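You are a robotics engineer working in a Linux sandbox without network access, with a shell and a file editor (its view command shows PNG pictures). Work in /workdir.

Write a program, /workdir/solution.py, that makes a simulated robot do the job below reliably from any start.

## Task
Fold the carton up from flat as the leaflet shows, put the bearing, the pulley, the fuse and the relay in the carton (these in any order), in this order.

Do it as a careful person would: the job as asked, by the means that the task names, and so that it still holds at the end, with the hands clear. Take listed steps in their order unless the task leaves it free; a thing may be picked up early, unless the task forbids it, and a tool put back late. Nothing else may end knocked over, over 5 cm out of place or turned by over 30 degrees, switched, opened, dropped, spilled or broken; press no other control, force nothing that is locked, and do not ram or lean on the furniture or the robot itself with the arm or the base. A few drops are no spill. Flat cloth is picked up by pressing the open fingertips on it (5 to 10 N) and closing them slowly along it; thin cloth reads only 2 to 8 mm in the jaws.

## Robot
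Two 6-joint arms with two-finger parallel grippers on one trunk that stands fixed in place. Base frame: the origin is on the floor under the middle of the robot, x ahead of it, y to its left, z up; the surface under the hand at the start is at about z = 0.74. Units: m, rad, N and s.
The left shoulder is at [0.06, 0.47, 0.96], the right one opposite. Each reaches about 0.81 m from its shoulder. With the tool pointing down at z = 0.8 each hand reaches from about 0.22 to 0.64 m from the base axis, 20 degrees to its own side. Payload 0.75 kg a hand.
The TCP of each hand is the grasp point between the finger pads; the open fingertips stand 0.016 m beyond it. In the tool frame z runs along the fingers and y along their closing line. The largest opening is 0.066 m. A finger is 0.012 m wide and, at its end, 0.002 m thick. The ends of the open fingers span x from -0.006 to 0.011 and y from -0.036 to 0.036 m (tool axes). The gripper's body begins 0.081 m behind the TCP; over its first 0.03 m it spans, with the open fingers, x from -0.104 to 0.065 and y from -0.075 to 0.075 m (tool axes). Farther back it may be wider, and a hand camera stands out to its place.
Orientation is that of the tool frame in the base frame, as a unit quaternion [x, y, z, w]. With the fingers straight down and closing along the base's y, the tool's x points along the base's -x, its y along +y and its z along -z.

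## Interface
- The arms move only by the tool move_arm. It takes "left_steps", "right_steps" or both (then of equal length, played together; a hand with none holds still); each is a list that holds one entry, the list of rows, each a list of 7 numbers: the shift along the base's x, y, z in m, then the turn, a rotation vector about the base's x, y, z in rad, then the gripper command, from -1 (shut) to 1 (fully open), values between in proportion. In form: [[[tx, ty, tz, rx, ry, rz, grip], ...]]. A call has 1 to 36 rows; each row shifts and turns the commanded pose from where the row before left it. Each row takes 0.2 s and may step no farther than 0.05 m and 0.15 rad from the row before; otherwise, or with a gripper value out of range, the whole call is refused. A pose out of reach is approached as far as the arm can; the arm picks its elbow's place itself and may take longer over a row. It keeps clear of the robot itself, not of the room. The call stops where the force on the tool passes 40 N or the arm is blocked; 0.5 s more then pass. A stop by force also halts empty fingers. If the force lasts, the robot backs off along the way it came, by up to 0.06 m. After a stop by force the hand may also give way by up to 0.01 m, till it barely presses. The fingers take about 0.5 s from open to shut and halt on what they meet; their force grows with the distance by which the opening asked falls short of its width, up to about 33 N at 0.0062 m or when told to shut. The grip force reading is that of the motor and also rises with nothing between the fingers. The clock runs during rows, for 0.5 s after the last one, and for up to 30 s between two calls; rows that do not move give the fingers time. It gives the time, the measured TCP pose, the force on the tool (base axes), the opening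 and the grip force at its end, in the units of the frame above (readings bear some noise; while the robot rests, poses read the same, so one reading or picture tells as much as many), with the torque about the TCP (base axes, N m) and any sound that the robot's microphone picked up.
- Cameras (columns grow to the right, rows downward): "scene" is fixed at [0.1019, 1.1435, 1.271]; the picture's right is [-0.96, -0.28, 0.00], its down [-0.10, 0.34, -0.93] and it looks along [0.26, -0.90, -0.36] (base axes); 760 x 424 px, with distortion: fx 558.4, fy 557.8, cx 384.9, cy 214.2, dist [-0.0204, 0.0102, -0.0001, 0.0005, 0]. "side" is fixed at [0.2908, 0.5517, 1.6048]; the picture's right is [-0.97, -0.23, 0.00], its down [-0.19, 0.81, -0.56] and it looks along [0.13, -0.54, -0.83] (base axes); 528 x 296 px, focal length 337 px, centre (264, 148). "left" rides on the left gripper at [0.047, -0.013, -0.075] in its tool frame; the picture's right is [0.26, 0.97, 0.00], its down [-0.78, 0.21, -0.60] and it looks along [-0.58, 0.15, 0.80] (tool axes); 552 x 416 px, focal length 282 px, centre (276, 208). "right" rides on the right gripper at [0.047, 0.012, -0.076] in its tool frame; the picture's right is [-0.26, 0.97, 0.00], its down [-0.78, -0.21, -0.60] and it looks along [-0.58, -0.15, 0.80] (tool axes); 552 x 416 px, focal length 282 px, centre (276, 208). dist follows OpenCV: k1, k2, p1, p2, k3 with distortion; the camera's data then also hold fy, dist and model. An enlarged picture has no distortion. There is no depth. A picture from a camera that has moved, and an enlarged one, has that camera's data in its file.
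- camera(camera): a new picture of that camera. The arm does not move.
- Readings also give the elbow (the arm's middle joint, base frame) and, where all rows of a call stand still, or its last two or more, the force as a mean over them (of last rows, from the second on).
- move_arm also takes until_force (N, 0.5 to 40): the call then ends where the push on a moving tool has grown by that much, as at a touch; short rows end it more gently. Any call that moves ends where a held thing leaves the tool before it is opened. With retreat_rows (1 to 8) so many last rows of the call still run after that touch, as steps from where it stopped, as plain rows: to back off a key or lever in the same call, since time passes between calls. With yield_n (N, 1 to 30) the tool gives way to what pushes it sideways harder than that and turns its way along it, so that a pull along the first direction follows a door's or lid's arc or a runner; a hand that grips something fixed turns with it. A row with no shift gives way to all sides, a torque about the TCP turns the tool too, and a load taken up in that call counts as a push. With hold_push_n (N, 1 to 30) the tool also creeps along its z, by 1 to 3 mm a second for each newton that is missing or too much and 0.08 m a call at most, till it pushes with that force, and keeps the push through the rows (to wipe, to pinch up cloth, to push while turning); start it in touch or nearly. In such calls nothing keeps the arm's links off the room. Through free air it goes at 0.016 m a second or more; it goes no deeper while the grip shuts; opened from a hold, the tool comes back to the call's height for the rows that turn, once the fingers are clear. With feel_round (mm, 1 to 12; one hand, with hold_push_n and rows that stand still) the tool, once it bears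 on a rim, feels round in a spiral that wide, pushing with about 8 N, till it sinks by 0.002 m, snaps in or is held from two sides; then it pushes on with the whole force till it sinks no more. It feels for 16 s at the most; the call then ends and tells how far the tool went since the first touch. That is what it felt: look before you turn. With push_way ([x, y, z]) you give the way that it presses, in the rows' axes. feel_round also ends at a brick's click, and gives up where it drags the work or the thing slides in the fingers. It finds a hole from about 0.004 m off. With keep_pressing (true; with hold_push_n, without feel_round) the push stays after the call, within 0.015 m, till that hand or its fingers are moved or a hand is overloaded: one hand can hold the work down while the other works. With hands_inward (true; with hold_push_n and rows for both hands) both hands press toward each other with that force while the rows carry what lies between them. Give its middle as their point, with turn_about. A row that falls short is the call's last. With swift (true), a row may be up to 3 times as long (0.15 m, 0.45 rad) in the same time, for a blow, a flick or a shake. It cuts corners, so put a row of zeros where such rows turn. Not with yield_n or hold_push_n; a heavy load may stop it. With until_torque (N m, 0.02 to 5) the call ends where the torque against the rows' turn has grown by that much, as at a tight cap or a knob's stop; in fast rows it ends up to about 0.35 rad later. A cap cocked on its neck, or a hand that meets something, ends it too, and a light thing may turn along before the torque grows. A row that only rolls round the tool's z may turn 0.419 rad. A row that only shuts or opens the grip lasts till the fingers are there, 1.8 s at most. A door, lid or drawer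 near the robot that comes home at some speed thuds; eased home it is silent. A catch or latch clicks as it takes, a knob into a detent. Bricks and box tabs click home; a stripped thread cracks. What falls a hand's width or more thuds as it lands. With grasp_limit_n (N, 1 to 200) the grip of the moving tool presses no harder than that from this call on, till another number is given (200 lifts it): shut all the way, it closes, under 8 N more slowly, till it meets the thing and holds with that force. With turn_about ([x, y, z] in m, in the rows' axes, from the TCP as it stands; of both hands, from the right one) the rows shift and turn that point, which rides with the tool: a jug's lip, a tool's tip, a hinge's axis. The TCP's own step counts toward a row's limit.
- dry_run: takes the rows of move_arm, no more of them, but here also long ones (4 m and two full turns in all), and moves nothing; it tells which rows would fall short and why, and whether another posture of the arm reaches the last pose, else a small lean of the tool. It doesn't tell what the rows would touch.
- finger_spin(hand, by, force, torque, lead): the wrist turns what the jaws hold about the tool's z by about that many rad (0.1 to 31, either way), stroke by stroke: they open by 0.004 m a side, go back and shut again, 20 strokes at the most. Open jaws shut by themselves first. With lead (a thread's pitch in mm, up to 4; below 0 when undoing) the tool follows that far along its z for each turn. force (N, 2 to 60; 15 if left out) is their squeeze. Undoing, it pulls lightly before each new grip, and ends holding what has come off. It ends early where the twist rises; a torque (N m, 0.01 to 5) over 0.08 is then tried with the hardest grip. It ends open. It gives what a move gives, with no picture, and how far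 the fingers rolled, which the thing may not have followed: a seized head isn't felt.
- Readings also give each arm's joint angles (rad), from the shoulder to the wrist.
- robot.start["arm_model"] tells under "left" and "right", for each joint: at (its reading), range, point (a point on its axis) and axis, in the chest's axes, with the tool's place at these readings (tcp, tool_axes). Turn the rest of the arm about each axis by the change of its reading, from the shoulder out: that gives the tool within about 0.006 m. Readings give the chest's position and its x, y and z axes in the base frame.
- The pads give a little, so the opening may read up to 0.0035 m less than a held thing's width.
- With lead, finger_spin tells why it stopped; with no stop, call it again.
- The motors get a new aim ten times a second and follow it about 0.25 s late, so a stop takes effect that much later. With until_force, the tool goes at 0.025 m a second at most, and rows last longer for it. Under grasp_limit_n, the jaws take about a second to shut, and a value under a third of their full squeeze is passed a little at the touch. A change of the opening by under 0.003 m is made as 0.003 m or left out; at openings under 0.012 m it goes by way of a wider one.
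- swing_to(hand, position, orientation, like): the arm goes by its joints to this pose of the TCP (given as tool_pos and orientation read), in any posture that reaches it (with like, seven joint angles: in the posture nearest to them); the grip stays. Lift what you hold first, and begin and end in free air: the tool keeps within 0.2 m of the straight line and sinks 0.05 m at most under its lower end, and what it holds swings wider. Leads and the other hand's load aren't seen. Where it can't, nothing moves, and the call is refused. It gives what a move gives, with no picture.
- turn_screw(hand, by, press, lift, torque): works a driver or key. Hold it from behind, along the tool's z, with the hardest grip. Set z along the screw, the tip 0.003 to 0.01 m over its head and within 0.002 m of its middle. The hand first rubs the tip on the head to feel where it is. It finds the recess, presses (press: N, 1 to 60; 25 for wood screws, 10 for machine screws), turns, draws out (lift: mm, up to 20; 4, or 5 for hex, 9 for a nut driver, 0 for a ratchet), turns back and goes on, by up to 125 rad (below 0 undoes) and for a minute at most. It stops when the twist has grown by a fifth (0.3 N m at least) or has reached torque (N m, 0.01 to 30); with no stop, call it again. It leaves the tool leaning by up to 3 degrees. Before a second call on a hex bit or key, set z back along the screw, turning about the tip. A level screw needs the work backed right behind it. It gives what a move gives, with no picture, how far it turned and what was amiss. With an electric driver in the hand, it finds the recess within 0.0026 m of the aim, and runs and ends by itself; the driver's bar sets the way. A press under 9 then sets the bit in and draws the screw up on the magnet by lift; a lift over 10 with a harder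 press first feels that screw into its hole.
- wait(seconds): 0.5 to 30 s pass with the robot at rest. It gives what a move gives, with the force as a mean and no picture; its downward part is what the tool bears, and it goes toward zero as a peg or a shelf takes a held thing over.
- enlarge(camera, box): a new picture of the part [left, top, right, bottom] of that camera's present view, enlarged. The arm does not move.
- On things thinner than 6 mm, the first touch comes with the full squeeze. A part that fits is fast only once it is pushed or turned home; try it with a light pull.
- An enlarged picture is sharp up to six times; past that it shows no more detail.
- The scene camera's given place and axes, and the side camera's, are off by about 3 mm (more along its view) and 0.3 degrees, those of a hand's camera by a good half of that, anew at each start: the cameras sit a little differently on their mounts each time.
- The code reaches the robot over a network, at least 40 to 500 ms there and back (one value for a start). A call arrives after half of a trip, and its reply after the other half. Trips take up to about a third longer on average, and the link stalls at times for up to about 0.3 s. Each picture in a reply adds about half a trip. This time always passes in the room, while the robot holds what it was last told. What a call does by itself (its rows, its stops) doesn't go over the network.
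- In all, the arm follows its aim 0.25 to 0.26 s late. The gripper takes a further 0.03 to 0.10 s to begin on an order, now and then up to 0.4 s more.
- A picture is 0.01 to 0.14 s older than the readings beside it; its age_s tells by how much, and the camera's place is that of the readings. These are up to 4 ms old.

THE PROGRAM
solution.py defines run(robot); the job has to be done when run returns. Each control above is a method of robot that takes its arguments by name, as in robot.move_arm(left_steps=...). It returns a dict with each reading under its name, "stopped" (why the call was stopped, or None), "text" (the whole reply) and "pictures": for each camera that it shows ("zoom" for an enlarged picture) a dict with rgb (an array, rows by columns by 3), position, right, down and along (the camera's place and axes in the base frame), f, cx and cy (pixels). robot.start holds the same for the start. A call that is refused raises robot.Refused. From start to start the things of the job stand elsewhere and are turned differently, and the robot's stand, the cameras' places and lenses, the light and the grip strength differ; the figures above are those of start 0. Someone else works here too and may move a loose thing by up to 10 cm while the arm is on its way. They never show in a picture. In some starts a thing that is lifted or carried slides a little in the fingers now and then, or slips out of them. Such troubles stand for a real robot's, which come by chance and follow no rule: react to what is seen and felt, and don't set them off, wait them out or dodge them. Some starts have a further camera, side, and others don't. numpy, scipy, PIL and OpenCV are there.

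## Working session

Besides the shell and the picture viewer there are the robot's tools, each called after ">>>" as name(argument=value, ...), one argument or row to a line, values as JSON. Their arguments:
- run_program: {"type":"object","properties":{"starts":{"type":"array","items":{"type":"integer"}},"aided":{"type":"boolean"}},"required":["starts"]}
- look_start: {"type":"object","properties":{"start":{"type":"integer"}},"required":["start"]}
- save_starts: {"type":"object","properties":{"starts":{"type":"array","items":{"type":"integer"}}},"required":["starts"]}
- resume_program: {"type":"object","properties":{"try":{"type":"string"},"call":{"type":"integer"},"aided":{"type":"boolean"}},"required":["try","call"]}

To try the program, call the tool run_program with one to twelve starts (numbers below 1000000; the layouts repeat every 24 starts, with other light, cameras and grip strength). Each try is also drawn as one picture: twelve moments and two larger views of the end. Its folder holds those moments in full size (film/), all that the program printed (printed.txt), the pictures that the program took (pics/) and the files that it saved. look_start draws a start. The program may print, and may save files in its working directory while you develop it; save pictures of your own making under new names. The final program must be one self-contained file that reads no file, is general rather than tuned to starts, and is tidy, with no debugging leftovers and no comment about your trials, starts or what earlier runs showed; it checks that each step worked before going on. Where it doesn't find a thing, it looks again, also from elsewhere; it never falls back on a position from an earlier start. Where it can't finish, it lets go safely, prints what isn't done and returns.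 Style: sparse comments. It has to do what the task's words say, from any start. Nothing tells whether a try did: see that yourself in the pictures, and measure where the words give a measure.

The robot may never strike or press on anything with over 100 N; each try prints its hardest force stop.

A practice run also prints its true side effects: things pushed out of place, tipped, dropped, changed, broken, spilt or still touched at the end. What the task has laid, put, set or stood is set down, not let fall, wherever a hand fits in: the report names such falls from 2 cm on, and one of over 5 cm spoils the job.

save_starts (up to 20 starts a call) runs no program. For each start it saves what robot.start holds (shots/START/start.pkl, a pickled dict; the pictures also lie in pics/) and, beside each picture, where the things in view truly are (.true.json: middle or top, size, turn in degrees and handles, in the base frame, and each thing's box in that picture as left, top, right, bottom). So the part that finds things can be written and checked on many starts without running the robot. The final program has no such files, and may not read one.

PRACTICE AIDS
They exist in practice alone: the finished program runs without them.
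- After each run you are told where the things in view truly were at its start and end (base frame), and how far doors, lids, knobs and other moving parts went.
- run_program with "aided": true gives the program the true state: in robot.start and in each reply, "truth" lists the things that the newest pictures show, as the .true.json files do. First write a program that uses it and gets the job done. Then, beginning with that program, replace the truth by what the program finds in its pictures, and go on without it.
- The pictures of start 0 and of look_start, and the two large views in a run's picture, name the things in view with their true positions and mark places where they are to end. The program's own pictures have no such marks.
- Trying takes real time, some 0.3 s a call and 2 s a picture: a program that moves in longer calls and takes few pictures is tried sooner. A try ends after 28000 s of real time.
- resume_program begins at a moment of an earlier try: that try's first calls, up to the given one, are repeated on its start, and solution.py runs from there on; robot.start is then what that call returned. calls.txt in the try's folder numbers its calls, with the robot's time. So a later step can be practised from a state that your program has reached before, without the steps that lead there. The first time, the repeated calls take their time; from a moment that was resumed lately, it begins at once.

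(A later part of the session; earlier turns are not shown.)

```bash
cd /workdir && cat src/e_fold.py
```

```text
class Finger:
    """One fingertip, steered in mm and N along the carton's u (counted toward the hand's own end), its v, and up."""

    def __init__(self, folder, arm, axes, width=0, toward=None):
        self.folder, self.rig, self.carton, self.arm = folder, folder.rig, folder.carton, arm
        self.axes, self.width, self.ground = axes, width, folder.ground[arm]
        self.toward = None if toward is None else self.vector(*toward, 0)

    def vector(self, u, v, up):
        return self.arm.side * u * self.carton.u + v * self.carton.v + up * Z

    def point(self, u, v, height):
        return self.carton.point(0, 0, self.ground) + self.vector(u, v, height) / 1000

    def pose(self, u, v, height, width=None, axes=None):
        self.width, self.axes = self.width if width is None else width, self.axes if axes is None else axes
        return tip_at(self.point(u, v, height), self.axes, self.width / 1000, self.toward)

    def reach(self, *points):
        self.rig.travel({self.arm: [self.pose(*point) for point in points]})

    def go(self, *points, push=NONE, step=20):
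        """The holding hand meanwhile pushes back."""
        self.arm.push, holder = self.vector(*push), self.rig.other(self.arm)
        if holder.holding:
            holder.push = -0.6 * self.arm.push * [1, 1, 0]
        self.rig.move({self.arm: [self.pose(*point) for point in points]}, step / 1000)

    def plant(self, u, v):
        """Stands the tip on the table."""
        self.reach((u, v, 10))
        self.rig.touch_down({self.arm: self.pose(u, v, 0)}, 15)
        self.arm.relax()
        self.ground = self.folder.ground[self.arm] = self.arm.tip(self.toward)[2] - TABLE


def polar(radius, degrees):
    return radius * np.array([cos(degrees), sin(degrees)])


class Folder:
    """Folds the carton. One hand holds it down while the other works."""

    WALLS = [between(("wall", sv), 70, 100) for sv in SIDES]

    def __init__(self, bench):
        self.bench, self.rig, self.carton = bench, bench.rig, bench.carton
        self.ground = dict.fromkeys(self.rig.arms, 0.002)

    @property
    def station(self):
        return max(0.39, self.bench.table_edge + 0.085)

    def press(self, spots, lean):
        """Stands each hand's shut fingers on the card at (u, v), and presses."""
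        fingers = {}
        for arm, spot in spots.items():
            for tilt in 0, -4, -8:
                fingers[arm] = Finger(self, arm, sidewise(arm, self.carton.u, lean, tilt))
                if arm.stretch(*fingers[arm].pose(*spot, 0)[:2]) < 0.52:
                    break
        self.rig.travel({arm: [fingers[arm].pose(*spot, 14)] for arm, spot in spots.items()})
        self.rig.touch_down({arm: fingers[arm].pose(*spot, 4) for arm, spot in spots.items()}, 17)
        self.ground.update({arm: arm.tip()[2] - TABLE - THICK for arm in spots})

    def hold(self, arm, u, v, lean):
        self.press({arm: (u, v)}, lean)
        arm.holding = True

    def shift(self, x, slack=1):
        """Slides the carton by its flat ends to the middle of the table, square to the robot and this far from it."""
        rig, carton = self.rig, self.carton
        flat = [arm for arm in rig.arms if carton["outer", arm.side] < 15]
        for _ in range(4):
            self.bench.look(rig.arms)
            middle, goal, yaw = carton.point(0, 0, 0), np.array([x, 0, TABLE]), carton["yaw"]
            if not flat or max(abs(middle[0] - x) / 0.008, abs(middle[1]) / 0.015, abs(yaw) / 4) < slack:
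                return
            self.press({arm: (160, -10) if arm in flat else (47, 0) for arm in rig.arms}, 23)
            ways, shares = {}, np.linspace(0, 1, 2 + int(abs(yaw) / 5))[1:]
            for arm in rig.arms:
                (position, axes), spoke = arm.target(), arm.tip() - middle
                shifts = [t * (goal - middle) + turn(np.radians(-t * yaw) * Z) @ spoke - spoke for t in shares]
                ways[arm] = [(position + shift, axes, None) for shift in shifts]
                arm.push = 7 * unit(shifts[-1] - ([NONE] + shifts)[-2])
            rig.move(ways, 0.008)
            rig.move({arm: [(way[-1][0] + 1.4 * (way[-1][0] - arm.pose()[0]) * [1, 1, 0], None, None)] for arm, way in ways.items()}, 0.004)
            carton.state.update(x=x, y=0, yaw=0)
        raise Setback("the carton does not slide into place")

    def lift_ear(self, arm, sv):
        """Pushes on the edge of a flat ear, so that friction takes it up."""
        finger, v = Finger(self, arm, endwise(arm, self.carton.u, 14), 66, (1, 0)), sv * 100
        finger.plant(192, v)
        finger.go((186.5, v, 0), (186.5, v, 0), push=(-11, 0, -2))
        for angles in (3, 6, 10, 14), (18, 22, 26), (30, 34, 38, 42):
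            finger.go(*[(114.7 + 71.5 * cos(a), v, 71.5 * sin(a)) for a in angles],
                      push=(-11 * cos(angles[1]), 0, -11 * sin(angles[1])), step=4)
        finger.go((181, v, 55), (205, v, 40))

    def pull_wall(self, arm, sv):
        """Takes the lifted ear in the jaws and turns the wall up by it."""
        rig, v = self.rig, sv * 105
        finger = Finger(self, arm, endwise(arm, self.carton.u, 42), 66, (1, 0))
        finger.reach((205, v, 20))
        finger.go((200, v, 5), (166, v, 7))
        rig.move({arm: [(None, None, 0)] * 3})
        if arm.opening < 0.0008:
            raise Setback("the ear is not in the jaws")
        rig.travel({rig.other(arm): [self.bench.look_pose(rig.other(arm))]})
        (position, axes), crease, most = arm.target(), finger.point(0, sv * 77, 1), 45 if sv < 0 else 60
        turns = [turn(np.radians(sv * a) * self.carton.u) for a in [*range(5, most + 1, 5), *np.linspace(most, 0.6 * (most - 14), 4)]]
        rig.move({arm: [(crease + r @ (position - crease), r @ axes, None) for r in turns]})
        position, axes = arm.target()
        rig.move({arm: [(None, None, 0.05)] * 3 + [(position - 0.06 * axes[:, 2] + 0.02 * Z, None, None)]})

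    def on_ear(self, sv, angle, along, up, off=0):
        """The point beside an ear at this angle, so far along it, up its wall and off its outer face."""
        wall, (out, inward) = self.carton["wall", sv], polar(along, angle) + polar(off, angle - 90)
        return 114.7 + out, sv * (77 + up * cos(wall) - inward * sin(wall)), up * sin(wall) + inward * cos(wall)

    def flatten_ear(self, arm, sv):
        finger = Finger(self, arm, sidewise(arm, self.carton.u, 15))
        finger.reach(self.on_ear(sv, 40, 56, 14))
        finger.go(*[self.on_ear(sv, angle, 56, 14) for angle in (20, 10, 0, -3)], step=8)
        finger.go(self.on_ear(sv, 30, 56, 14))

    def overfold_wall(self, arm, sv, u):
        """Gets a finger under the wall and lays it nearly onto the base, as it springs halfway back."""
        start = self.carton["wall", sv]
        finger = Finger(self, arm, sidewise(arm, self.carton.u, 32, sv * 8), 66, (0, sv))

        def behind(angle):
            if angle <= 80:
                below = np.interp(angle, [min(start, 79), 80], [max(57 * sin(start) - 7, 8), 11])
                return (u, sv * (77 + 57 * cos(angle) + 1.5 * sin(angle) - 0.2 * below), 57 * sin(angle) - below + 3,
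                        np.interp(angle, [min(start, 69), 70], [66, 45]))
            out, up = polar(np.interp(angle, [125, 160], [46, 48]), angle) + polar(2, angle - 90)
            return u, sv * (77 + out), up + 4.5, 45

        finger.reach((u, sv * (90 + 57 * cos(start)), behind(start)[2]))
        finger.go(behind(start))
        for angle in 30, 45, 60, 80, 100, 115, 130, 142, 152, 160, 166:
            if angle > start:
                push = 0, -sv * (7 if angle <= 80 else 8 * sin(angle)), 4 * cos(angle) if angle < 135 else -10 if angle < 150 else -16
                finger.go(behind(max(start, angle - 7)), behind(angle), push=push, step=6)
                if angle > 50:
                    arm.strain()
        arm.relax()
        finger.go((u, sv * 45, 33), (u, sv * 70, 48), (u, sv * 100, 48))

    def raise_wall(self, sv):
        rig, look, carton, wall, ear = self.rig, self.bench.look, self.carton, ("wall", sv), ("ear", 1, sv)
        right, doubts = [rig.right], (between(wall, 0, 100), between(ear, -45, 45), between(("ear", -1, sv), -45, 10))
        look(rig.arms, *doubts)
        if carton[wall] >= 76:
            return
        self.shift(max(0.425, self.bench.table_edge + 0.112) if sv < 0 else 0.39)
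        if carton[wall] < 9:
            if carton[ear] < 11:
                self.hold(rig.left, 135, sv * 100, 20)
                look(right)
                self.lift_ear(rig.right, sv)
                look(right, between(ear, 0, 45))
                if carton[ear] < 9:
                    raise Setback("the ear slipped off the finger")
            self.pull_wall(rig.right, sv)
            look(rig.arms, between(wall, 0, 45), between(ear, 0, 45))
            if carton[wall] < 9:
                raise Setback("the wall did not come up with its ear")
        if carton[wall] < 35 and carton[ear] > 12:
            self.flatten_ear(rig.right, sv)
            look(right, between(wall, 0, 45), between(ear, 0, 45))
        arm, u = (rig.right, -40) if sv < 0 else (rig.left, 80)
        self.hold(rig.other(arm), 10 - u, -sv * 35, 28)
        self.overfold_wall(arm, sv, u)
        carton.state.update({wall: 84, ear: -33, ("ear", -1, sv): -33})
        look(rig.arms, *doubts)
        if carton[wall] < 76:
            raise Setback("the wall sprang too far back")

    def push_wall(self, arm, sv, angle):
        """Pushes a standing wall to this angle, from outside if that is past upright."""
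        finger, side = Finger(self, arm, sidewise(arm, self.carton.u, 20)), np.sign(angle - 90)
        finger.reach((85, sv * (77 + 29 * side), 43))
        finger.go((85, sv * (77 + 57 * cos(angle) + 8.5 * side), 43), push=(0, -3 * sv * side, 0), step=8)
        finger.go((85, sv * (77 + 23 * side), 43), step=10)

    def fold_ear(self, arm, sv):
        wall, ear = ("wall", sv), ("ear", arm.side, sv)
        # The ear of a wall that leans in would catch on the flat end.
        if self.carton[wall] > 88:
            self.push_wall(arm, sv, min(78, 78 - 1.7 * (self.carton[wall] - 91)))
            self.carton.state[wall] = 86
        finger, start = Finger(self, arm, sidewise(arm, self.carton.u, 15)), int(self.carton[ear])
        finger.reach(self.on_ear(sv, start - 20, 52, 33, 12))
        angles = *range(start - 5, 100, 20), *range(110, 171, 10), 130, 110, 90, 70
        finger.go(*[self.on_ear(sv, angle, 52, 33, 12) for angle in angles], step=15)
        self.carton.state[ear] = 80

    def fold_ears(self, arm):
        rig, look, carton = self.rig, self.bench.look, self.carton
        doubts = [between(("ear", arm.side, sv), -45, 85) for sv in SIDES]
        look(rig.arms, *doubts, *self.WALLS)
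        self.shift(self.station, 2)
        self.hold(rig.other(arm), 47, 0, 23)
        look([arm])
        for sv in SIDES:
            if carton["ear", arm.side, sv] < 50:
                self.fold_ear(arm, sv)
        look([arm], *doubts)
        if min(carton["ear", arm.side, sv] for sv in SIDES) < 50:
            raise Setback("an ear still stands out")
        carton.state.update({("ear", arm.side, sv): 80 for sv in SIDES})

    def lift_flap(self, arm):
        """Pushes on the edge of a flat end, so that friction takes it up, and curls it."""
        finger, start = Finger(self, arm, endwise(arm, self.carton.u, 14), 66, (1, 0)), self.carton["top", arm.side]

        def edge(angle):
            outer = min(max(angle - start, 0) / 3, 6)
            out, up = polar(61, outer) + polar(np.interp(angle, [44, 60], [59, 54]), outer + angle)
            return 118 + out, 0, up

        finger.plant(244, 0)
        finger.go(*[edge(max(start - 5, 0))] * 2, push=(-10, 0, -2))
        for angles in (2, 5, 8, 12, 16), (20, 24, 28), (33, 38, 44):
            push = -10 * cos(angles[1] + 3), 0, -10 * sin(angles[1] + 3)
            finger.go(*[edge(max(start - 5, angle)) for angle in angles], push=push, step=5)
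        finger.go(*map(edge, (50, 56, 64)), push=(-7, 0, -3), step=5)
        finger.go((226, 0, 56), (258, 0, 38))

    def roll_end(self, arm):
        """One finger rolls the end up and over; the other then backs it while the tabs are worked into their slots."""
        rig, u = self.rig, self.carton.u
        finger = Finger(self, arm, None, 15, (-1, 0))

        def at(out, height, width, lean):
            return 118 + out, 0, height, width, endwise(arm, u, lean)

        def astride(inner, outer_height):
            return at(*inner, np.hypot(inner[0], outer_height - inner[1]), np.degrees(np.arctan2(inner[1] - outer_height, -inner[0])))

        def rolled(angle, outer_height, length):
            return astride(np.array([-7.3, 57]) - polar(length, angle) + polar(1.5, angle + 90), outer_height)

        def rock(leans, width, push=NONE):
            position, axes = arm.target()
            arm.push, tip = push, position + 0.016 * axes[:, 2]
            rig.move({arm: [(tip - 0.016 * r[:, 2], r, width) for r in (endwise(arm, u, lean) for lean in leans)]})

        if self.carton["outer", arm.side] < 25:
            edge = polar(61, self.carton["outer", arm.side]) + polar(59, self.carton["outer", arm.side] + self.carton["top", arm.side])
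            lean, below = np.interp(edge[1], [14, 30], [12, 33]), np.array([-3, -11])
            finger.reach(at(edge[0] + 20, max(edge[1] - 11, 12), 15, lean))
            finger.go(at(*edge + below, 15, lean), step=8)
            arc = np.linspace(np.degrees(np.arctan2(edge[1], edge[0])), 48, 5)[1:]
            finger.go(*[at(*polar(113, a) + below, np.interp(a, [28, 48], [15, 50]), max(lean, 0.73 * a)) for a in arc],
                      push=(-2, 0, 0), step=8)
        else:
            finger.reach(at(50, 90, 66, 40))
        finger.go(at(40, 86, 66, 40), at(-20, 86, 66, 40), push=(-2, 0, 0), step=12)
        finger.go(at(-40, 84, 66, 40), astride((-47, 76), 36), push=(-3, 0, 0), step=12)
        finger.go(rolled(-12, 36, 43), rolled(0, 36, 43), push=(-2, 0, -3), step=12)
        finger.go(rolled(15, 32, 43), rolled(30, 27, 45), push=(-1, 0, -5), step=12)
        finger.go(rolled(45, 22, 46), rolled(62, 17, 47), push=(0, 0, -2), step=12)
        for _ in range(4):
            rock((-3, 0, 3, 6, 8, 8), 0)
            if arm.opening < 0.0105:
                break
            rock((3, -3), arm.opening + 0.004)
        for lean in -4, -8, -12, -16, -20:
            heard = rig.clicks
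            rock([lean], 0, -4 * Z)
            if heard >= 2:
                break
        rock([lean] * 3, 0.033)
        rock([0], 0.033)

    def seat_end(self, arm):
        """Presses on top of the rolled end, which takes the tabs all the way down."""
        finger = Finger(self, arm, sidewise(arm, self.carton.u, -3))
        finger.reach((113, 0, 74))
        self.rig.touch_down({arm: finger.pose(113, 0, 63)}, 24)
        arm.relax()
        finger.go((113, 0, 80))

    def close_end(self, arm):
        rig, look, carton = self.rig, self.bench.look, self.carton
        outer, top, inner = ((name, arm.side) for name in ("outer", "top", "inner"))
        shapes = [(0, angle, 0) for angle in range(0, 61, 5)] + [(a, 72, 37) for a in range(20, 76, 5)] + [(90, 80, 99)]
        shapes, curled = [dict(zip((outer, top, inner), shape)) for shape in shapes], between(top, 0, 60)
        look(rig.arms, shapes)
        self.shift(self.station, 2.5)
        self.hold(rig.other(arm), 47, 0, 23)
        if carton[outer] < 15:
            carton.state.update({outer: 0, inner: 0})
            look([arm], curled)
            if carton[top] < 18:
                self.lift_flap(arm)
                look([arm], curled)
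                if carton[top] < 14:
                    raise Setback("the end slipped off the finger")
        for sv in SIDES:
            self.push_wall(arm, sv, 100)
        look([arm], *self.WALLS)
        self.roll_end(arm)
        look(rig.arms, shapes)
        if carton[outer] < 80:
            raise Setback("the end sprang open")
        carton.state.update(shapes[-1])
        self.seat_end(arm)
        if rig.clicks < 2:
            raise Setback("the tabs did not click home")
        rig.clicks = 0

    def steps(self):
        return ([(f"raise the {name} wall", self.raise_wall, sv) for sv, name in zip(SIDES, ("front", "back"))]
                + [(f"fold the {arm.name} ears in", self.fold_ears, arm) for arm in self.rig.arms]
                + [(f"roll the {arm.name} end over", self.close_end, arm) for arm in self.rig.arms])
```

```bash
cd /workdir && cat src/f_parts.py src/g_run.py dev0.py x4.py mk.sh mkr.py x_r.py y.py dv.py sm.sh lg.sh ed.py tr.py
```

```text
class Packer:
    """Finds the parts, keeps them out of the way of the folding, and sets them in the carton."""

    SLOTS = {"bearing": (-0.053, -0.033), "pulley": (-0.053, 0.033), "relay": (0.002, 0), "fuse": (0.057, 0)}
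    SIGHTS = [(0.3, 0.36), (0.44, 0.44), (0.58, 0.3)], [(0.22, 0.3), (0.4, 0.22), (0.36, 0.56), (0.56, 0.5), (0.68, 0.28)]

    def __init__(self, bench):
        self.bench, self.rig, self.carton = bench, bench.rig, bench.carton
        self.parts, self.table = parts(), np.zeros(GRID.shape[:2], bool)

    def nearer(self, point):
        return self.rig.left if point[1] > 0 else self.rig.right

    def views(self, points, distance):
        self.rig.travel({arm: [aimed_at(point, facing(arm.away(point), np.interp(arm.span(point), [0.4, 0.7], [0, 32])), distance)]
                         for arm, point in points.items()})
        return [self.rig.view(arm) for arm in points]

    def glance(self, points, distance):
        """What each hand's camera shows around its point: a list of (part, score, place, yaw)."""
        finds = []
        for view in self.views(points, distance):
            self.table |= (view.kind_at(GRID) < 0) & view.near()
            finds += [(part, *fit) for part, fit in spot_parts(view, self.parts).items()]
        return finds

    def survey(self, sights):
        finds = [find for x, y in sights
                 for find in self.glance({arm: np.array([x, -arm.side * y, TABLE]) for arm in self.rig.arms}, 0.3)]
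        return sorted(finds, key=lambda find: -find[1])

    def confirm(self, part, place):
        """Looks from close by, where one part is not taken for another."""
        arm = self.nearer(place)
        self.bench.clear_for(arm)
        for _ in range(3):
            finds = [find for find in self.glance({arm: place}, 0.21) if find[0] is part]
            if not finds:
                return False
            if norm(finds[0][2] - place) < 0.025:
                part.place, part.yaw = finds[0][2:]
                return True
            place = finds[0][2]
        return False

    def locate(self, part):
        if part.place is not None and self.confirm(part, part.place):
            return
        for sights in self.SIGHTS:
            for place in [find[2] for find in self.survey(sights) if find[0] is part][:3]:
                if self.confirm(part, place):
                    return
        raise Setback(f"the {part.name} is not to be seen")

    def explore(self):
        for part, _, place, yaw in reversed(self.survey(self.SIGHTS[0])):
            part.place, part.yaw = place, yaw
        cover = self.table.sum(1)
        self.bench.table_edge = GRID[np.argmax(cover > 0.25 * cover.max()), 0, 0]

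    @staticmethod
    def upright(arm, point, heading, give=0):
        """Tool axes that close across the heading and lean no more than it takes to reach the point; and that lean.
        The heading turns toward the lean by `give` times as much, which keeps the fingers level."""
        away, shy = arm.away(point), np.interp(point[0], [0.2, 0.28], [25, 0])
        across = np.degrees(np.arctan2(np.cross(heading, away)[2], heading @ away))
        for lean in range(0, 45, 2):
            axes = facing(turn(np.radians(np.clip(across, -give * lean, give * lean)) * Z) @ heading, 0)
            axes = turn(np.radians(lean) * np.cross(away, Z) + np.radians(shy) * Y) @ axes
            if arm.stretch(point + 0.016 * Z, axes) < np.interp(lean, [8, 24], [0.575, 0.592]):
                break
        return axes, lean + shy

    def grip(self, part):
        """The arm for the part, its pose around it, and how far it leans there."""
        arm = self.nearer(part.place)
        away, along = arm.away(part.place), np.array([cos(part.yaw), sin(part.yaw), 0])
        axes, lean = self.upright(arm, part.place, away if part.round else np.sign(along @ away) * along, 0.9)
        height = 0.007 + OPEN / 2 * abs(axes[2, 1])
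        return arm, tip_at(part.place + 0.014 * Z + axes[:, 2] * (height - 0.014) / axes[2, 2], axes, OPEN), lean

    def pick(self, part):
        rig, (arm, (position, axes, _), _) = self.rig, self.grip(part)
        rig.travel({arm: [(position - 0.045 * axes[:, 2], axes, OPEN)]})
        rig.move({arm: [(position, None, None), STAY]}, 0.012)
        rig.move({arm: [(None, None, 0)] * 5})
        if not 0.02 < arm.opening < OPEN - 0.004:
            raise Setback(f"the jaws missed the {part.name}")
        return arm, position, axes

    def set_down(self, arm, part, position, axes, height):
        """Carries the part at this height of the TCP, lowers it till it stands, and lets go."""
        rig, level = self.rig, TABLE + height
        try:
            rig.move({arm: [(np.r_[arm.target()[0][:2], level], None, None)]}, 0.02, carrying=True)
            rig.move({arm: [(np.r_[position[:2], level], axes, None), STAY]}, 0.03, free=True, carrying=True)
            rig.move({arm: [(position + 0.012 * Z, None, None)]}, 0.015, carrying=True)
            if arm.opening < 0.02:
                raise Setback(f"the {part.name} slipped out")
            rig.touch_down({arm: (position + 0.008 * Z, None, None)}, 14)
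        finally:
            part.place = np.r_[arm.tip()[:2], TABLE]
        arm.relax()
        rig.move({arm: [(None, None, min(arm.opening + 0.011, OPEN))] * 4})
        rig.move({arm: [(np.r_[arm.target()[0][:2], level], None, None)]}, 0.02)

    def take_to(self, part, goal, height):
        """Picks the part up and sets it down where goal(arm, position, axes) says; failing that, where it was."""
        arm, position, axes = self.pick(part)
        try:
            self.set_down(arm, part, *goal(arm, position, axes), height)
        except Setback:
            if arm.width == 0 and arm.opening > 0.02:
                arm.relax()
                self.set_down(arm, part, position, axes, height)
            raise

    def parking_place(self, part):
        arm, x, y = self.nearer(part.place), GRID[..., 0], GRID[..., 1]
        span = np.linalg.norm((GRID - arm.points[1])[..., :2], axis=-1)
        handy = (-arm.side * y > 0.42) & (x > 0.31) & (span < 0.53)
        for room in 0.065, 0.05, 0.04:
            free = GRID[handy & (around(self.table, room) > 0.96) & (self.gap(part) > room + 0.05)]
            if len(free):
                return free[np.linalg.norm(free - part.place, axis=1).argmin()]
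        raise Setback(f"there is no room for the {part.name}")

    def park(self, part):
        shift = self.parking_place(part) - part.place
        self.take_to(part, lambda arm, position, axes: (position + shift, axes), 0.07)

    def move_aside(self, part):
        for _ in range(3):
            self.locate(part)
            if abs(part.place[1]) > 0.37 or part.place[0] > max(0.61, self.bench.table_edge + 0.31):
                return
            self.park(part)
        raise Setback(f"the {part.name} is still in the way")

    def gap(self, part):
        """Distance of each cell of GRID from the other parts."""
        places = [other.place for other in self.parts if other is not part and other.place is not None]
        return np.min([np.linalg.norm(GRID - place, axis=-1) for place in places or [NONE]], 0)

    def lies_inside(self, part):
        """Looks into the carton, if that is where the part was let go. Only its top keeps its colour there."""
        if part.place is None or norm(part.place - self.carton.point(0, 0, 0)) > 0.16:
            return False
        for arm in self.nearer(part.place), self.rig.other(self.nearer(part.place)):
            self.bench.clear_for(arm)
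            view, = self.views({arm: self.carton.point(arm.side * 0.02, 0, 0)}, 0.24)
            top = view.sample(colours(view)[part.colour], view.project(GRID + (part.body[:, 2].max() - 0.002) * Z)) > 0.3
            share = around(top, 0.02) * (self.carton.holds(GRID) & (self.gap(part) > 0.038))
            if share.max() > 0.5:
                part.place = GRID[np.unravel_index(share.argmax(), share.shape)]
                return True
        return False

    def pack(self, part):
        def slot(arm, position, axes):
            self.bench.look([self.rig.other(arm)])
            point = self.carton.point(*self.SLOTS[part.name], 0.01)
            axes = self.upright(arm, point, self.carton.v)[0]
            return tip_at(point, axes, 0)[:2]

        for _ in range(4):
            if self.lies_inside(part):
                return
            self.locate(part)
            if self.carton.holds(part.place):
                return
            if self.grip(part)[2] > 8:
                self.park(part)
            else:
                self.take_to(part, slot, 0.1)
        raise Setback(f"the {part.name} is still outside")


def do_job(bench, packer):
    """Gives the steps that are left undone."""
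    folding = Folder(bench).steps()
    packing = [(f"put the {part.name} in the carton", packer.pack, part) for part in packer.parts]
    if not (bench.insist("find the blank", bench.find_blank) and bench.insist("look over the table", packer.explore)):
        return folding + packing
    for part in packer.parts:
        bench.insist(f"move the {part.name} aside", packer.move_aside, part, tries=3)
    for index, step in enumerate(folding):
        if not bench.insist(*step):
            return folding[index:] + packing
    for step in packing:
        bench.insist(*step)
    # Packing a part again only looks, if it still lies in the carton.
    return [step for step in packing if not bench.insist(*step, tries=2)]


def run(robot):
    bench = Bench(robot)
    undone = do_job(bench, Packer(bench))
    bench.withdraw()
    print("Not done: " + "; ".join(step[0] for step in undone) if undone else "The carton is folded and holds all four parts.")


# ---- dev shim
import pickle,time,sys
LOG=open('log.txt','w'); RECS=[]; TRACE=[]; KNOWN={}; CALLS=[0]; VERBOSE=[1]; STATES={}
def log(*a):
    print(*[np.round(x,4).tolist() if isinstance(x,(np.ndarray,list,tuple,float,np.floating)) else x for x in a],file=LOG,flush=True)
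_print=print
def print(*a,**k):
    if 'file' not in k: _print('PRINT',*a,file=LOG,flush=True)
    _print(*a,**k)
def mm(x): return np.round(np.asarray(x)*1000).astype(int).tolist()
def angles():
    T=KNOWN; flip='carton' in T and abs(T['carton']['yaw']-90)<60; tr=str.maketrans('lrfb','rlbf') if flip else {}
    return ' '.join(f"{n}={a:.0f}" for n,a in sorted((''.join(w[0] for w in n.split()[1:]).translate(tr),t['now']) for n,t in T.items() if 'now' in t) if abs(a)>2.5)
def tpose():
    t=KNOWN.get('carton'); return f"c={mm(t['centre'][:2])} {t['yaw']%180-90:.0f}"+(f" tilt{t['tilt']}" if t['tilt'] else '') if t else ''
def short(k): return 'xlr'[0]*0+(k if isinstance(k,str) else {'wall':lambda:'xbf'[k[1]]+'w','ear':lambda:'xrl'[k[1]]+'xbf'[k[2]]+'e'}.get(k[0],lambda:'xrl'[k[1]]+{'outer':'ow','top':'wt','inner':'iw'}[k[0]])())
_take=Rig.take
def take(s,r):
    CALLS[0]+=1; KNOWN.update({t['name']:t for t in r.get('truth',[])}); s.last=r; _take(s,r)
    if r['stopped']: log('STOP',CALLS[0],r['stopped'])
    ex=[l for l in r['text'].split('\n') if l.startswith('heard')]
    if ex: log('  TXT',CALLS[0],*ex)
    for a in s.arms: TRACE.append((a.name,r['t'],a.command,a.aim.copy(),a.q.copy(),a.heading.copy(),a.bias.copy(),np.array(a.push),np.r_[a.force,r[a.name+'_wrist_torque']],CALLS[0],a.opening))
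    return r
Rig.take=take
def view(s,arm):
    r=s.robot.camera(camera=arm.name); CALLS[0]+=1; KNOWN.update({t['name']:t for t in r.get('truth',[])}); v=View(r['pictures'][arm.name],arm)
    RECS.append(dict(n=CALLS[0],h=arm.name,pic=v.picture,q=arm.q.copy(),reading=arm.reading,off=arm.offset.copy(),mount=arm.mount.copy(),truth=dict(KNOWN),opening=arm.opening,state=dict(B[0].carton.state))); return v
Rig.view=view
B=[None]; P=[None]
def wrap(cls,name,after=None,before=None):
    f=getattr(cls,name)
    def g(s,*a,**k):
        if before: before(s,*a,**k)
        r=f(s,*a,**k)
        if after: after(s,r,*a,**k)
        return r
    setattr(cls,name,g)
def nm(a): return [getattr(x,'name',x) for x in a]
def at(f):
    p=f.carton.local(f.arm.tip(f.toward))*1000; return np.round([p[0]*f.arm.side,p[1],p[2]-f.ground*1000]).astype(int).tolist()
def fgo(f,r,*pts,**k):
    if VERBOSE[0]>1: h=f.rig.other(f.arm); h=h if h.holding else None; log('   ',np.round(pts[-1][:3]).astype(int).tolist(),'at',at(f),'w%.0f'%(f.arm.opening*1e3),f.arm.force.round().astype(int).tolist(),int(norm(h.force)) if h else '',angles())
wrap(Finger,'go',fgo)
wrap(Finger,'plant',lambda f,r,*a:log('  plant',at(f),'ground %.1f'%(f.ground*1e3),'F',int(norm(f.arm.force))))
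wrap(Folder,'press',lambda s,r,spots,lean:log('  press',*[f"{a.name[0]} z{(a.tip()[2]-TABLE)*1e3:.1f} F{a.force.round().astype(int).tolist()} r{a.stretch(*a.pose()):.2f}" for a in spots]))
for n in 'lift_ear','pull_wall','flatten_ear','overfold_wall','fold_ear','push_wall','lift_flap','roll_end','seat_end':
    wrap(Folder,n,lambda s,r,*a,n=n:log(CALLS[0],n,*nm(a),'' if r is None else r,'|',angles()))
_refine=Carton.refine; SHARE=[0,0,None]
def refine(s,*a):
    r=_refine(s,*a); SHARE[:]=r[2],sum(len(m[0]) for m in r[1]),r[0]; return r
Carton.refine=refine
def looked(b,r,arms,*doubts):
    c=b.carton; creases=[k for d in doubts for k in d[0]]; RECS[-1]['doubts']=doubts; RECS[-1]['narms']=len(arms)
    log(CALLS[0],'look',''.join(a.name[0] for a in arms),mm([c['x'],c['y']]),'%.1f z%.1f q%.2f n%d'%(c['yaw'],SHARE[2]['z']*1e3,*SHARE[:2]),*['%s=%.0f'%(short(k),c[k]) for k in creases],'|',tpose(),angles(True) if creases else '')
wrap(Bench,'look',looked)
def snap(b,what,*a,**k):
    log('==',CALLS[0],what); STATES[CALLS[0]]=dict(state=dict(b.carton.state),edge=b.table_edge,arms=[dict(offset=a.offset,mount=a.mount,bias=a.bias.copy(),command=a.command,aim=a.aim.copy(),heading=a.heading.copy(),width=a.width) for a in b.rig.arms],parts=[(p.place,p.yaw) for p in P[0].parts] if P[0] else [],table=np.packbits(P[0].table).tobytes() if P[0] else None)
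wrap(Bench,'insist',before=snap)
_init=Bench.__init__
def init(s,robot): _init(s,robot); B[0]=s; KNOWN.update({t['name']:t for t in robot.start.get('truth',[])})
Bench.__init__=init
_cal=calibrate
def calibrate(*a):
    r=_cal(*a)
    if len(r)>7 or VERBOSE[0]>1: log('cal',r.round(1))
    return r
def save(robot):
    pickle.dump(dict(start=robot.start,recs=RECS,trace=TRACE,states=STATES),open('recs.pkl','wb'))
_move=Rig.move
def rmove(s,ways,*a,**k):
    _move(s,ways,*a,**k)
    if VERBOSE[0] and sys._getframe(1).f_code.co_name=='rock':
        a=list(ways)[0]; c=B[0].carton; p=c.local(a.tip())*1000; z=a.pose()[1][:,2]
        log('    rock',[round(p[0]*a.side),round(p[2])],'lean %.0f w%.1f'%(np.degrees(np.arcsin(-a.side*z@c.u)),a.opening*1e3),a.force.round().astype(int).tolist(),angles())
Rig.move=rmove
_angles=angles; LASTA=[set()]
def angles(full=False):
    now=_angles().split(); 
    if full: LASTA[0]=set(now); return ' '.join(now)
    gone=[n+'=0' for n in {x.split('=')[0] for x in LASTA[0]}-{x.split('=')[0] for x in now}]
    out=[x for x in now if x not in LASTA[0]]+gone; LASTA[0]=set(now); return ' '.join(out)

wrap(Packer,'__init__',lambda s,r,*a:P.__setitem__(0,s))
def tp(n):
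    t=KNOWN.get(n); return f"{mm(t['centre'])} {t['yaw']%180:.0f}"+(f" tilt{t['tilt']}" if t.get('tilt') else '') if t else ''
wrap(Packer,'confirm',lambda s,r,p,pl:log(CALLS[0],'confirm',p.name,*([mm(p.place[:2]),int(p.yaw%180)] if r else ['NO',mm(pl[:2])]),'|',tp(p.name)))
wrap(Packer,'survey',lambda s,r,si:log(CALLS[0],'survey',*[f"{p.name[0]}{sc:.2f}{(pl[:2]*100).round().astype(int).tolist()}" for p,sc,pl,y in r]))
wrap(Packer,'explore',lambda s,r:log('edge',s.bench.table_edge))
wrap(Packer,'pick',lambda s,r,p:log(CALLS[0],'pick',p.name,'tip',mm(r[0].tip()-TABLE*Z),'lean %.0f w%.1f'%(np.degrees(np.arccos(-r[2][2,2])),r[0].opening*1e3),r[0].force.round().astype(int).tolist()))
def sd(s,r,*a,**k):
    if sys._getframe(3).f_code.co_name=='set_down':
        for arm in a[0]: log(CALLS[0],'down',mm(arm.tip()-TABLE*Z),'local',mm(B[0].carton.local(arm.tip())[:2]),'w%.1f'%(arm.opening*1e3),arm.force.round().astype(int).tolist())
wrap(Rig,'touch_down',sd)

wrap(Packer,'lies_inside',lambda s,r,p:log(CALLS[0],'inside',p.name,mm(p.place[:2]),'|',tp(p.name)) if r else None)
def sd2(s,r,*a,**k):
    if sys._getframe(2).f_code.co_name=='seat_end':
        for arm in a[0]: log('  seat',mm(B[0].carton.local(arm.tip())),arm.force.round().astype(int).tolist(),angles())
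wrap(Rig,'touch_down',sd2)
_run=run
def run(robot):
    VERBOSE[0]=2
    wrap(Bench,'find_blank',before=lambda *a:CALLS.__setitem__(0,CALLS[0]+1))
    try: _run(robot)
    finally: save(robot)
#!/bin/bash
cd /workdir; cat src/[a-z]_*.py dev0.py $1 > solution.py; python3 -m py_compile solution.py
# usage: mkr.py RUN stepcall body.py  -> builds solution.py that restores the bench; prints the call to resume at
import sys,glob,pickle,numpy as np,subprocess,re
run,call,body=sys.argv[1],int(sys.argv[2]),sys.argv[3]
d=glob.glob(f'runs/{run}*')[0]; D=pickle.load(open(d+'/recs.pkl','rb')); S=D['states'][call]
import zlib
if S.get('table'): S['table']=zlib.compress(S['table'])
def plain(x):
    if isinstance(x,dict): return {k:plain(v) for k,v in x.items()}
    if isinstance(x,(list,tuple)): return [plain(v) for v in x]
    if isinstance(x,np.ndarray): return x.tolist()
    if isinstance(x,np.generic): return x.item()
    return x
open('x_r.py','w').write(f'''
SAVED={plain(S)!r}
def restore(robot):
    b=Bench(robot); b.carton.state=dict(SAVED['state']); b.table_edge=SAVED['edge']
    for a,s in zip(b.rig.arms,SAVED['arms']):
        a.offset,a.mount,a.bias=(np.array(s[k]) for k in ('offset','mount','bias'))
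        if 'command' in s: a.command=tuple(map(np.array,s['command'])); a.aim=np.array(s['aim']); a.heading=np.array(s['heading']); a.width=s['width']
    k=Packer(b)
    for p,(place,yaw,*_) in zip(k.parts,SAVED['parts']): p.place,p.yaw=(None if place is None else np.array(place)),yaw
    if SAVED.get('table'):
        import zlib; k.table=np.unpackbits(np.frombuffer(zlib.decompress(SAVED['table']),np.uint8))[:k.table.size].reshape(k.table.shape)>0
    return b,k
'''+open(body).read())
subprocess.run(['./mk.sh','x_r.py'])
L=open(d+'/calls.txt').read().split('\n'); print(d); print('\n'.join(l[:90] for l in L if re.match(r'\s*(\d+)',l) and abs(int(re.match(r'\s*(\d+)',l).group(1))-call)<4))

SAVED={'state': {'x': 0.4122048557639112, 'y': 0.00561810428263514, 'yaw': -0.8202429141276364, 'z': 0.0, 'roll': 0.0, 'pitch': 0.0, 'base': 0.0, ('wall', -1): 89.84722872433188, ('ear', -1, -1): 80, ('ear', 1, -1): 80, ('wall', 1): 89.02990904343288, ('ear', -1, 1): 80, ('ear', 1, 1): 80, ('outer', -1): 90, ('top', -1): 82, ('inner', -1): 97, ('outer', 1): 90, ('top', 1): 82, ('inner', 1): 97}, 'edge': 0.20800000000000007, 'arms': [{'offset': [0.043583963408834296, 0.0017703047633708582, -0.0006085149836469944, -0.0894621179276665, -0.05167477632139097, 0.03920615241596923], 'mount': [-0.0007519768546394209, -0.0002509043485983481, 0.0007737233989185988, -0.0007942649410257538, 0.0017175426224858418, -0.00020055599730226938], 'bias': [-0.0017098164326599561, -0.0035099546628198815, -0.0028732007222870056, 0.0035148624287977873, 0.003512382245782036, 0.000424503892667865], 'command': [[0.41663036726237834, 0.26221610644644255, 0.9019863502112067], [[-0.045656049860737874, 0.9989437733261906, -0.00518293777180309], [0.8644989251361955, 0.03691050132559096, -0.5012775910912597], [-0.5005568234970695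, -0.02736699882570471, -0.8652710060008931]]], 'aim': [0.29603719122892036, 0.24645961009083953, 1.940452429390222, 0.633238124270722, 0.9285443843172188, -1.6078207847417074], 'heading': [-1.0, -1.0, 1.0, 1.0, 1.0, -1.0], 'width': 0.066}, {'offset': [-0.0013841811285497704, -0.004123309197741407, 0.005509659635338019, 0.015673446661405837, -0.010778654649908407, -0.04476280014793521], 'mount': [-0.0017723302890638273, -0.0009975472146285748, 0.002643720139661687, 0.0008534884443238226, 0.0002706440894022854, -0.0002065058813043752], 'bias': [0.0019615561116230786, -0.0011943407645900522, -0.009417444379063642, 0.0002204580723805592, 0.009941311664218392, 0.00524421935851211], 'command': [[0.39988255003651346, -0.2554778164253305, 0.8936562580302282], [[-0.022795903092231853, -0.9997022788902578, 0.00870059675166505], [-0.9042452586323979, 0.024329567507976258, 0.4263198146763798], [-0.42640457202407867, 0.0018508718216953535, -0.9045306601937061]]], 'aim': [0.365559861339892, 0.21525032360842772, 1.9911026578580406, 0.5366659671989519, 0.8610936569641631, -1.5155201528785183], 'heading': [-1.0, -1.0, 1.0, 1.0, 1.0, -1.0], 'width': 0.066}], 'parts': [[[0.3758206742532653, 0.4212709503326884, 0.74], 0], [[0.4951522232281477, 0.37690847896106283, 0.74], 0], [[0.6218710887245679, -0.36141285451908245, 0.74], 27], [[0.30558725625820343, -0.4284791745866201, 0.74], 147]], 'table': b'x\x9c\xed\x98\xcf\x8e\xdf4\x10\xc7\x9d\xcd\xb2\xbfVZ\x91}\x80J\xaeT\xee\xe5\x06\x87J\xe9Cp\xe0\xb8\x12\x07NH\x1c9 \xc5}\x82^y\x1c\xdfx\x8c\xba\x02\t\x8e\x91@\x90\x96l\x8c\xc7\xff23\xb6\xb3?$\xd4^\xd6\x87\xdf/\xb6\'\xe3\x8f\xbf3v\x9c\x08\xf1P\x1e\xcaC\xf9\x7f\xcad\xe7\xf3M\xadN\xd7\'k\xb7cS\xabRet\x15shjS\xa5\x83J\xd3\xf1Hz\x07\xa8\xb5\x1c{S\xbb\xd2j\xddq\xe8\xb3\x0bFh8\x1eY\xdf\x10\xeb\x15\xc7\xc94K6\xd9\x8a\xe3^\xb9\x1f\x99z\x92d}n\xc0\x8e\xa5s\xb5\x9b\xda\xdc\x9a\x0br\xecjol\xe1e*\x9b|$qY9\x02v\x9c\x06\xfb9\xfc\xcd\x05\x02r\x9c\xea\x03\xf1A\x073\x0c!2\xeb\x1a\xd8V\x19\xcc&\xc9\xea\xad\xac\xd1\xd6\x10b+\x1b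,\x8e\xc6[W\x1a\xdaX\xe6\x83V\xd6\x18\'\xccmMe0\x9d\x84\x1ch\xbb*\x1ddSf\xeb\'\xd1\x91&%\x1a\xb6+G\xa09=\x15S\xc3\x08\x82\x16>5\x8c\xc0\x97\xca\'\x0c\x0e#,\xa2\xe9x\xe3\x08|\x17C\t\xbcr\x154\xb3\x95\xd4\r\x11F1\xdb\x89\xb8\xe92\xc2o\xe5\xd4z\xea\x86\xc4we\xb6xL\xc3\xe2\xcb\xa7\x86\x10\x9c_\x1a_CM\x99\xf24\xe4L\x06\xdc\xb9\xb0\x88s\x19p\xa7\xa1\x9b\x05\xcf\x86\x9e\xba\x91\xc4\x94I&i\x17A\xe0*\xe0\xbe\x85!\xb0\x99\x11\xe5\rC`nG\x8aKLY\xd0\x88\xf2\x1b[\xbf,\x10D\xf9\x85\xad_&.\xe94\x14\x81\xe7\x18\xf5CU`\xcb\xa7\xa7~h.|\x18\\\xb6\x17Q\\\xa6\xee\x89\xfa\xa1\xb8lj\xf2\x08\x97Mm:\xc0eS;\xc4eS{\xc0\xf5e\xa4}G\xb8\x87\xb9\xcbp\x0fs\x97\xe1\x92\xce\xf9\xe3\xe3\xae\x1f\x0f\xf7\xdd\x7f\xc0}\x94\xfb\x0eq\x01\xe1\xdd?\xe7\xe0\xc6!\xbf \xb8S\xb6\xd5\xd8V\xfa\xa6\xdb\xd7\xb1\xcf\xdf;7p\xbd\x8b\xbb4\xb2\xc7]\xd0\xf4\xb0\x0caE\xfc\x19\x84\xfa#\xe0*Y\x07\x0e+B\x07Oo\x1d\x1eL}\xc7\xb5\x1b\x02\x0e.\xe2\x9f\x9e\x00Wc\x85\xb1f\xde\xc5\x1a=)H\x86\x95?\xed)\xee\x12\xd7q\x07\xb8\x86(\x8c\xe6\x16p\xe7\xf0\xb7u\x80\xdb<gE\xce\xe0i\xeb\x1d\xee\xdc<g\x05\xceW\xa1c\xbdt\xa8\x8a  \xdc8\xe3\xd7\xd9\xc9\xb8\xd0U\xa28\x02\x1a\xd0\t\xdc8m\xd2m\xcc\xa1\xf6\x1b\xbd\x7fi\xb9up\xc3\xccO\x06u\xaf`;\xb2\x85\x1am/\xbe\xe3\xa6n"\x0b\x1b\xcb\x9f)\xbf*\xde%,\xe4\xae\xe2\x87\'\xeb\xa6:\xf3w\t?\xe0\xb5\xe0\x87\'(o*n\x8dxZ\xbc\nT\xca]g\xa3\xeeS\xd9\xf97\xa9\xcd0\xf4_Umx\xd1~\xe8\xdf\xf7\xbck\x16\xff\x10\x1f}\x9a<*^sh\t\x99d\xfd\t\xeceM\xc9\xbd(q\x19\xf2\xcde\xc2\xd51B\x0c\xe2\xe0Q\xbe/^\x0cIq\xd3\xba\tId j\xf7 \xa4\xe5\xa1\xc4\x8bZ\xd0\xf6\xb2\xf9\t\x81\xaa\x9b\xe8\xf8q3R>\xa3\xb8\'\xb8\x1ajAC\xb9\xef\x04\xeb\x12\xee\x97\xb5\xa0\xc5\xdc\x7f\xcfpu-o`\xcc\xf77p\xc3\x96\x17\xc8&.\xcaw\xd3}\r\xf5\xe1\xf2\x89\xc7\xfd\xa9\x9e7Zd\xfd!\xbe\x9fy\xdc\x1bQK\xdd\xbc\xe4\xc7\x80{\x0b\xb8k-u\xb7_\xf3\x82\x8f\xb7\x19!\x02\x0c\x0b\xc4\xaa\xb3%t\xed\x1f3\x8a\xf7:z\xdc\x1c\x82\xc5c\x7f\xa5\x05W\xc1`\xdb1X\\\xa8\x08\xceTP\xd8\xd6\x86\xf7\x8b.\x81\xd3\xd4%\xcf\xb5\x84{\x9d\xae\xe4\xbd\xb8n\x89\xc5+\x8aP\xc3u\x99\x1e\xae\x98b5\xdc\xfe\xebxU\xf9\x9c\x80p}\xfdJu\x01\x8e\x06\x8d\x9c\x1aN\x11\xf7d\xc2\x15C\xe0\xb8\xbe\xdek\x99\xf6\x9d&\xee\x14\xeb\xdd\xcb\xc9\xc3Ld\x87#\xb8\x1d\xce\xf3\xd5\xff*D\xccq\xf7e9\x0b\xff\xc4\x1e\x1b\xb82\xd7\xa5\x87\x81\'6\nr\x15\x17\xae6\x8f\xa0\x17\x14\xb9&\xee\x02\x08\xdbi\xde\x13\x8d$\x03\xc15\x80\xb0Ht\x1a!\xef\xcd\x0c\xd7y4\x16I\xdc\xc0\x1d\x01\xc69\xef\xb1\x0e\x0c7\xd5\xc3A\xc0\xae\'t<\xe5\xb8\xf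b\xb24p\xc3,U\x1b7\xd6\x07\x80q\xb7\xea\x1f\x11\xaef\xb8\x1a\xe1\xba\x9f~>\x13\xd7\xfd\x0c\xba\xad.\xc6\x05\x89{\x14\xe16\xae\x8e\x19!\xcf\xc2\xb51\x81\xcf\xc0\xed\xfc(\xf7\xe2v\xf1\xcb\x8c\x16-\xdc\x01\'\x8e\x82\xaah\xe2\x8e(q\xfc\x97\x99\xa5\x89+,\xca\xf3%F\xb9\xfeI;\xef"\x11\xd7G\x19\x05\xb8\x8d\xab\xc57\xfe\xce=\xc0\xa6\x8d{q\xf2wf\xd3b\xd3\xd3\xe9.\xbf\xd4\x88bD\xdd>O\xd5\xe3:\xe7D1\xb2\x8b\x0c8q\xdc\x80\xa3!\x8aq\xdc\xfc-\xdd\xe7\x81 \x8f\x95\x16\xee\x1d\x0c\xf8\x83\xc0\x8aqus\xe2\xbc\x82\x01\x15Q\x8c\xe0\xca\x1dw\xee\xd2\x80;\x02\xc2\x1dPd>\x85\x13C\x1e\xab\xc0\xfd\xb6L\xa4\xec\x81\xe1\xf6\x95D\x82\xb2+\xb6\xe3\xca22P\x90b;n%\x91\xa0\xd4\xf6\xe8\xd8V\xe0>\xdfm\xe1\xa9\x8f\x10\x8a\xaf\xc3\xf8A\xfcK\xea\xadD\x06\n\xfe\xf2m\xb7+\x8cP|\xf8\x96\xd8v\xb9\xc6m\x86\xdb\x8e\xd8v~\x82\xb1\x08\xee%?\xba\xe8\xcf\x11B\xc2\r\xb7\xbc(>_\xdf"\x84\xf4\xe2\x04?\xff\x02\xf7\x8d\x86\xed'}
def restore(robot):
    b=Bench(robot); b.carton.state=dict(SAVED['state']); b.table_edge=SAVED['edge']
    for a,s in zip(b.rig.arms,SAVED['arms']):
        a.offset,a.mount,a.bias=(np.array(s[k]) for k in ('offset','mount','bias'))
        if 'command' in s: a.command=tuple(map(np.array,s['command'])); a.aim=np.array(s['aim']); a.heading=np.array(s['heading']); a.width=s['width']
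    k=Packer(b)
    for p,(place,yaw,*_) in zip(k.parts,SAVED['parts']): p.place,p.yaw=(None if place is None else np.array(place)),yaw
    if SAVED.get('table'):
        import zlib; k.table=np.unpackbits(np.frombuffer(zlib.decompress(SAVED['table']),np.uint8))[:k.table.size].reshape(k.table.shape)>0
    return b,k
def run(robot):
    VERBOSE[0]=2; b,k=restore(robot); f=Folder(b); f.ground={b.rig.left:.003,b.rig.right:0}
    try:
        for a in b.rig.arms: b.look(b.rig.arms); f.seat_end(a)
        for _ in range(2):
            for p in k.parts: b.insist('pack '+p.name,k.pack,p,tries=1)
    finally: save(robot)
def run(robot):
    VERBOSE[0]=2; b,k=restore(robot); f=Folder(b); f.ground={b.rig.left:.003,b.rig.right:0}
    try:
        for a in b.rig.arms: b.look(b.rig.arms); f.seat_end(a)
        for _ in range(2):
            for p in k.parts: b.insist('pack '+p.name,k.pack,p,tries=1)
    finally: save(robot)
import pickle,json,glob,time,sys
exec(''.join(open(f).read() for f in sorted(glob.glob('/workdir/src/[a-z]_*.py'))))
def draw(C,view,state,matches=None):
    im=view.picture['rgb'][...,::-1].copy()
    for p in C.polygons(state): cv2.polylines(im,[np.clip(view.project(p)*8,-3e4,3e4).round().astype(np.int32)],True,(0,0,255),1,cv2.LINE_AA,3)
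    if matches is not None:
        for p in matches[2]: cv2.circle(im,tuple(int(round(x)) for x in p),1,(0,255,0),-1)
    return im
def mont(ims,cols=4,w=400,out='v/a.png'):
    ims=[cv2.resize(i,(w,int(i.shape[0]*w/i.shape[1])),interpolation=cv2.INTER_AREA) for i in ims]; H=max(i.shape[0] for i in ims)
    ims=[np.pad(i,((0,H-i.shape[0]),(0,0),(0,0))) for i in ims]; ims+=[ims[0]*0]*(-len(ims)%cols)
    cv2.imwrite('/workdir/'+out,np.vstack([np.hstack(ims[i:i+cols]) for i in range(0,len(ims),cols)]))
np.set_printoptions(suppress=True,linewidth=170,precision=2)
def load(run):
    D=pickle.load(open(sorted(glob.glob(f'/workdir/runs/{run}*'))[0]+'/recs.pkl','rb')); D['arms']={n:Arm(D['start'],n) for n in('left','right')}; return D
def viewof(D,n):
    r=min(D['recs'],key=lambda r:abs(r['n']-n)); a=D['arms'][r['h']]; a.q,a.reading,a.offset,a.mount=r['q'],r['reading'],r['off'],r['mount']; return View(r['pic'],a),r
def kinds(v): return np.dstack([(v.kind<0)*200,(v.kind==0)*90,(v.kind>0)*200]).astype(np.uint8)
#!/bin/bash
# summary of all logs of a run number
for d in /workdir/runs/$1*; do echo "## $(basename $d) calls $(wc -l < $d/calls.txt) $(grep -h '^edge' $d/log.txt)"; awk '/^==/{c=$2} /^[0-9]+ /{c=$1} /^STOP/&&!/left the tool/{print substr($0,1,90)} /^PRINT/{print c, substr($0,7,130)}' $d/log.txt | sed 's/Trying to //; s/(the readings.*//'; grep -A12 Traceback $d/printed.txt; done
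#!/bin/bash
d=$(ls -d /workdir/runs/*${1}|tail -1); sed 's/, / /g' $d/log.txt
def sub(f,old,new,n=1):
    p='/workdir/'+f; s=open(p).read(); assert s.count(old)>=1,('missing',old[:60]); assert n==0 or s.count(old)==n,(s.count(old),old[:60]); open(p,'w').write(s.replace(old,new))
def between(f,a,b,new):
    p='/workdir/'+f; s=open(p).read(); i=s.index(a); j=s.index(b,i) if b else len(s); open(p,'w').write(s[:i]+new+s[j:])
from dv import *
run,h,a,b=sys.argv[1:5]
D=pickle.load(open(glob.glob(f'runs/{run}*')[0]+'/recs.pkl','rb')); A=Arm(D['start'],h); A.offset=[r['off'] for r in D['recs'] if r['h']==h][-1]
for t in D['trace']:
    if t[0]==h and int(a)<=t[9]<=int(b):
        p,R,J,_=A.forward(t[4]+A.offset); g=A.forward(t[3]+A.offset)[0]; c=t[2][0]+p-A.forward(t[4])[0]
        print(t[9],'%.1f'%t[1],'tcp',((p-TABLE*Z)*1e3).round(1),'aim-',((g-p)*1e3).round(1),'cmd-',((c-p)*1e3).round(1),'F',t[8][:3].round(0),'hd',t[5].astype(int),'bias',(t[6]*1e3).round().astype(int),'w%.1f'%(t[10]*1e3))
```

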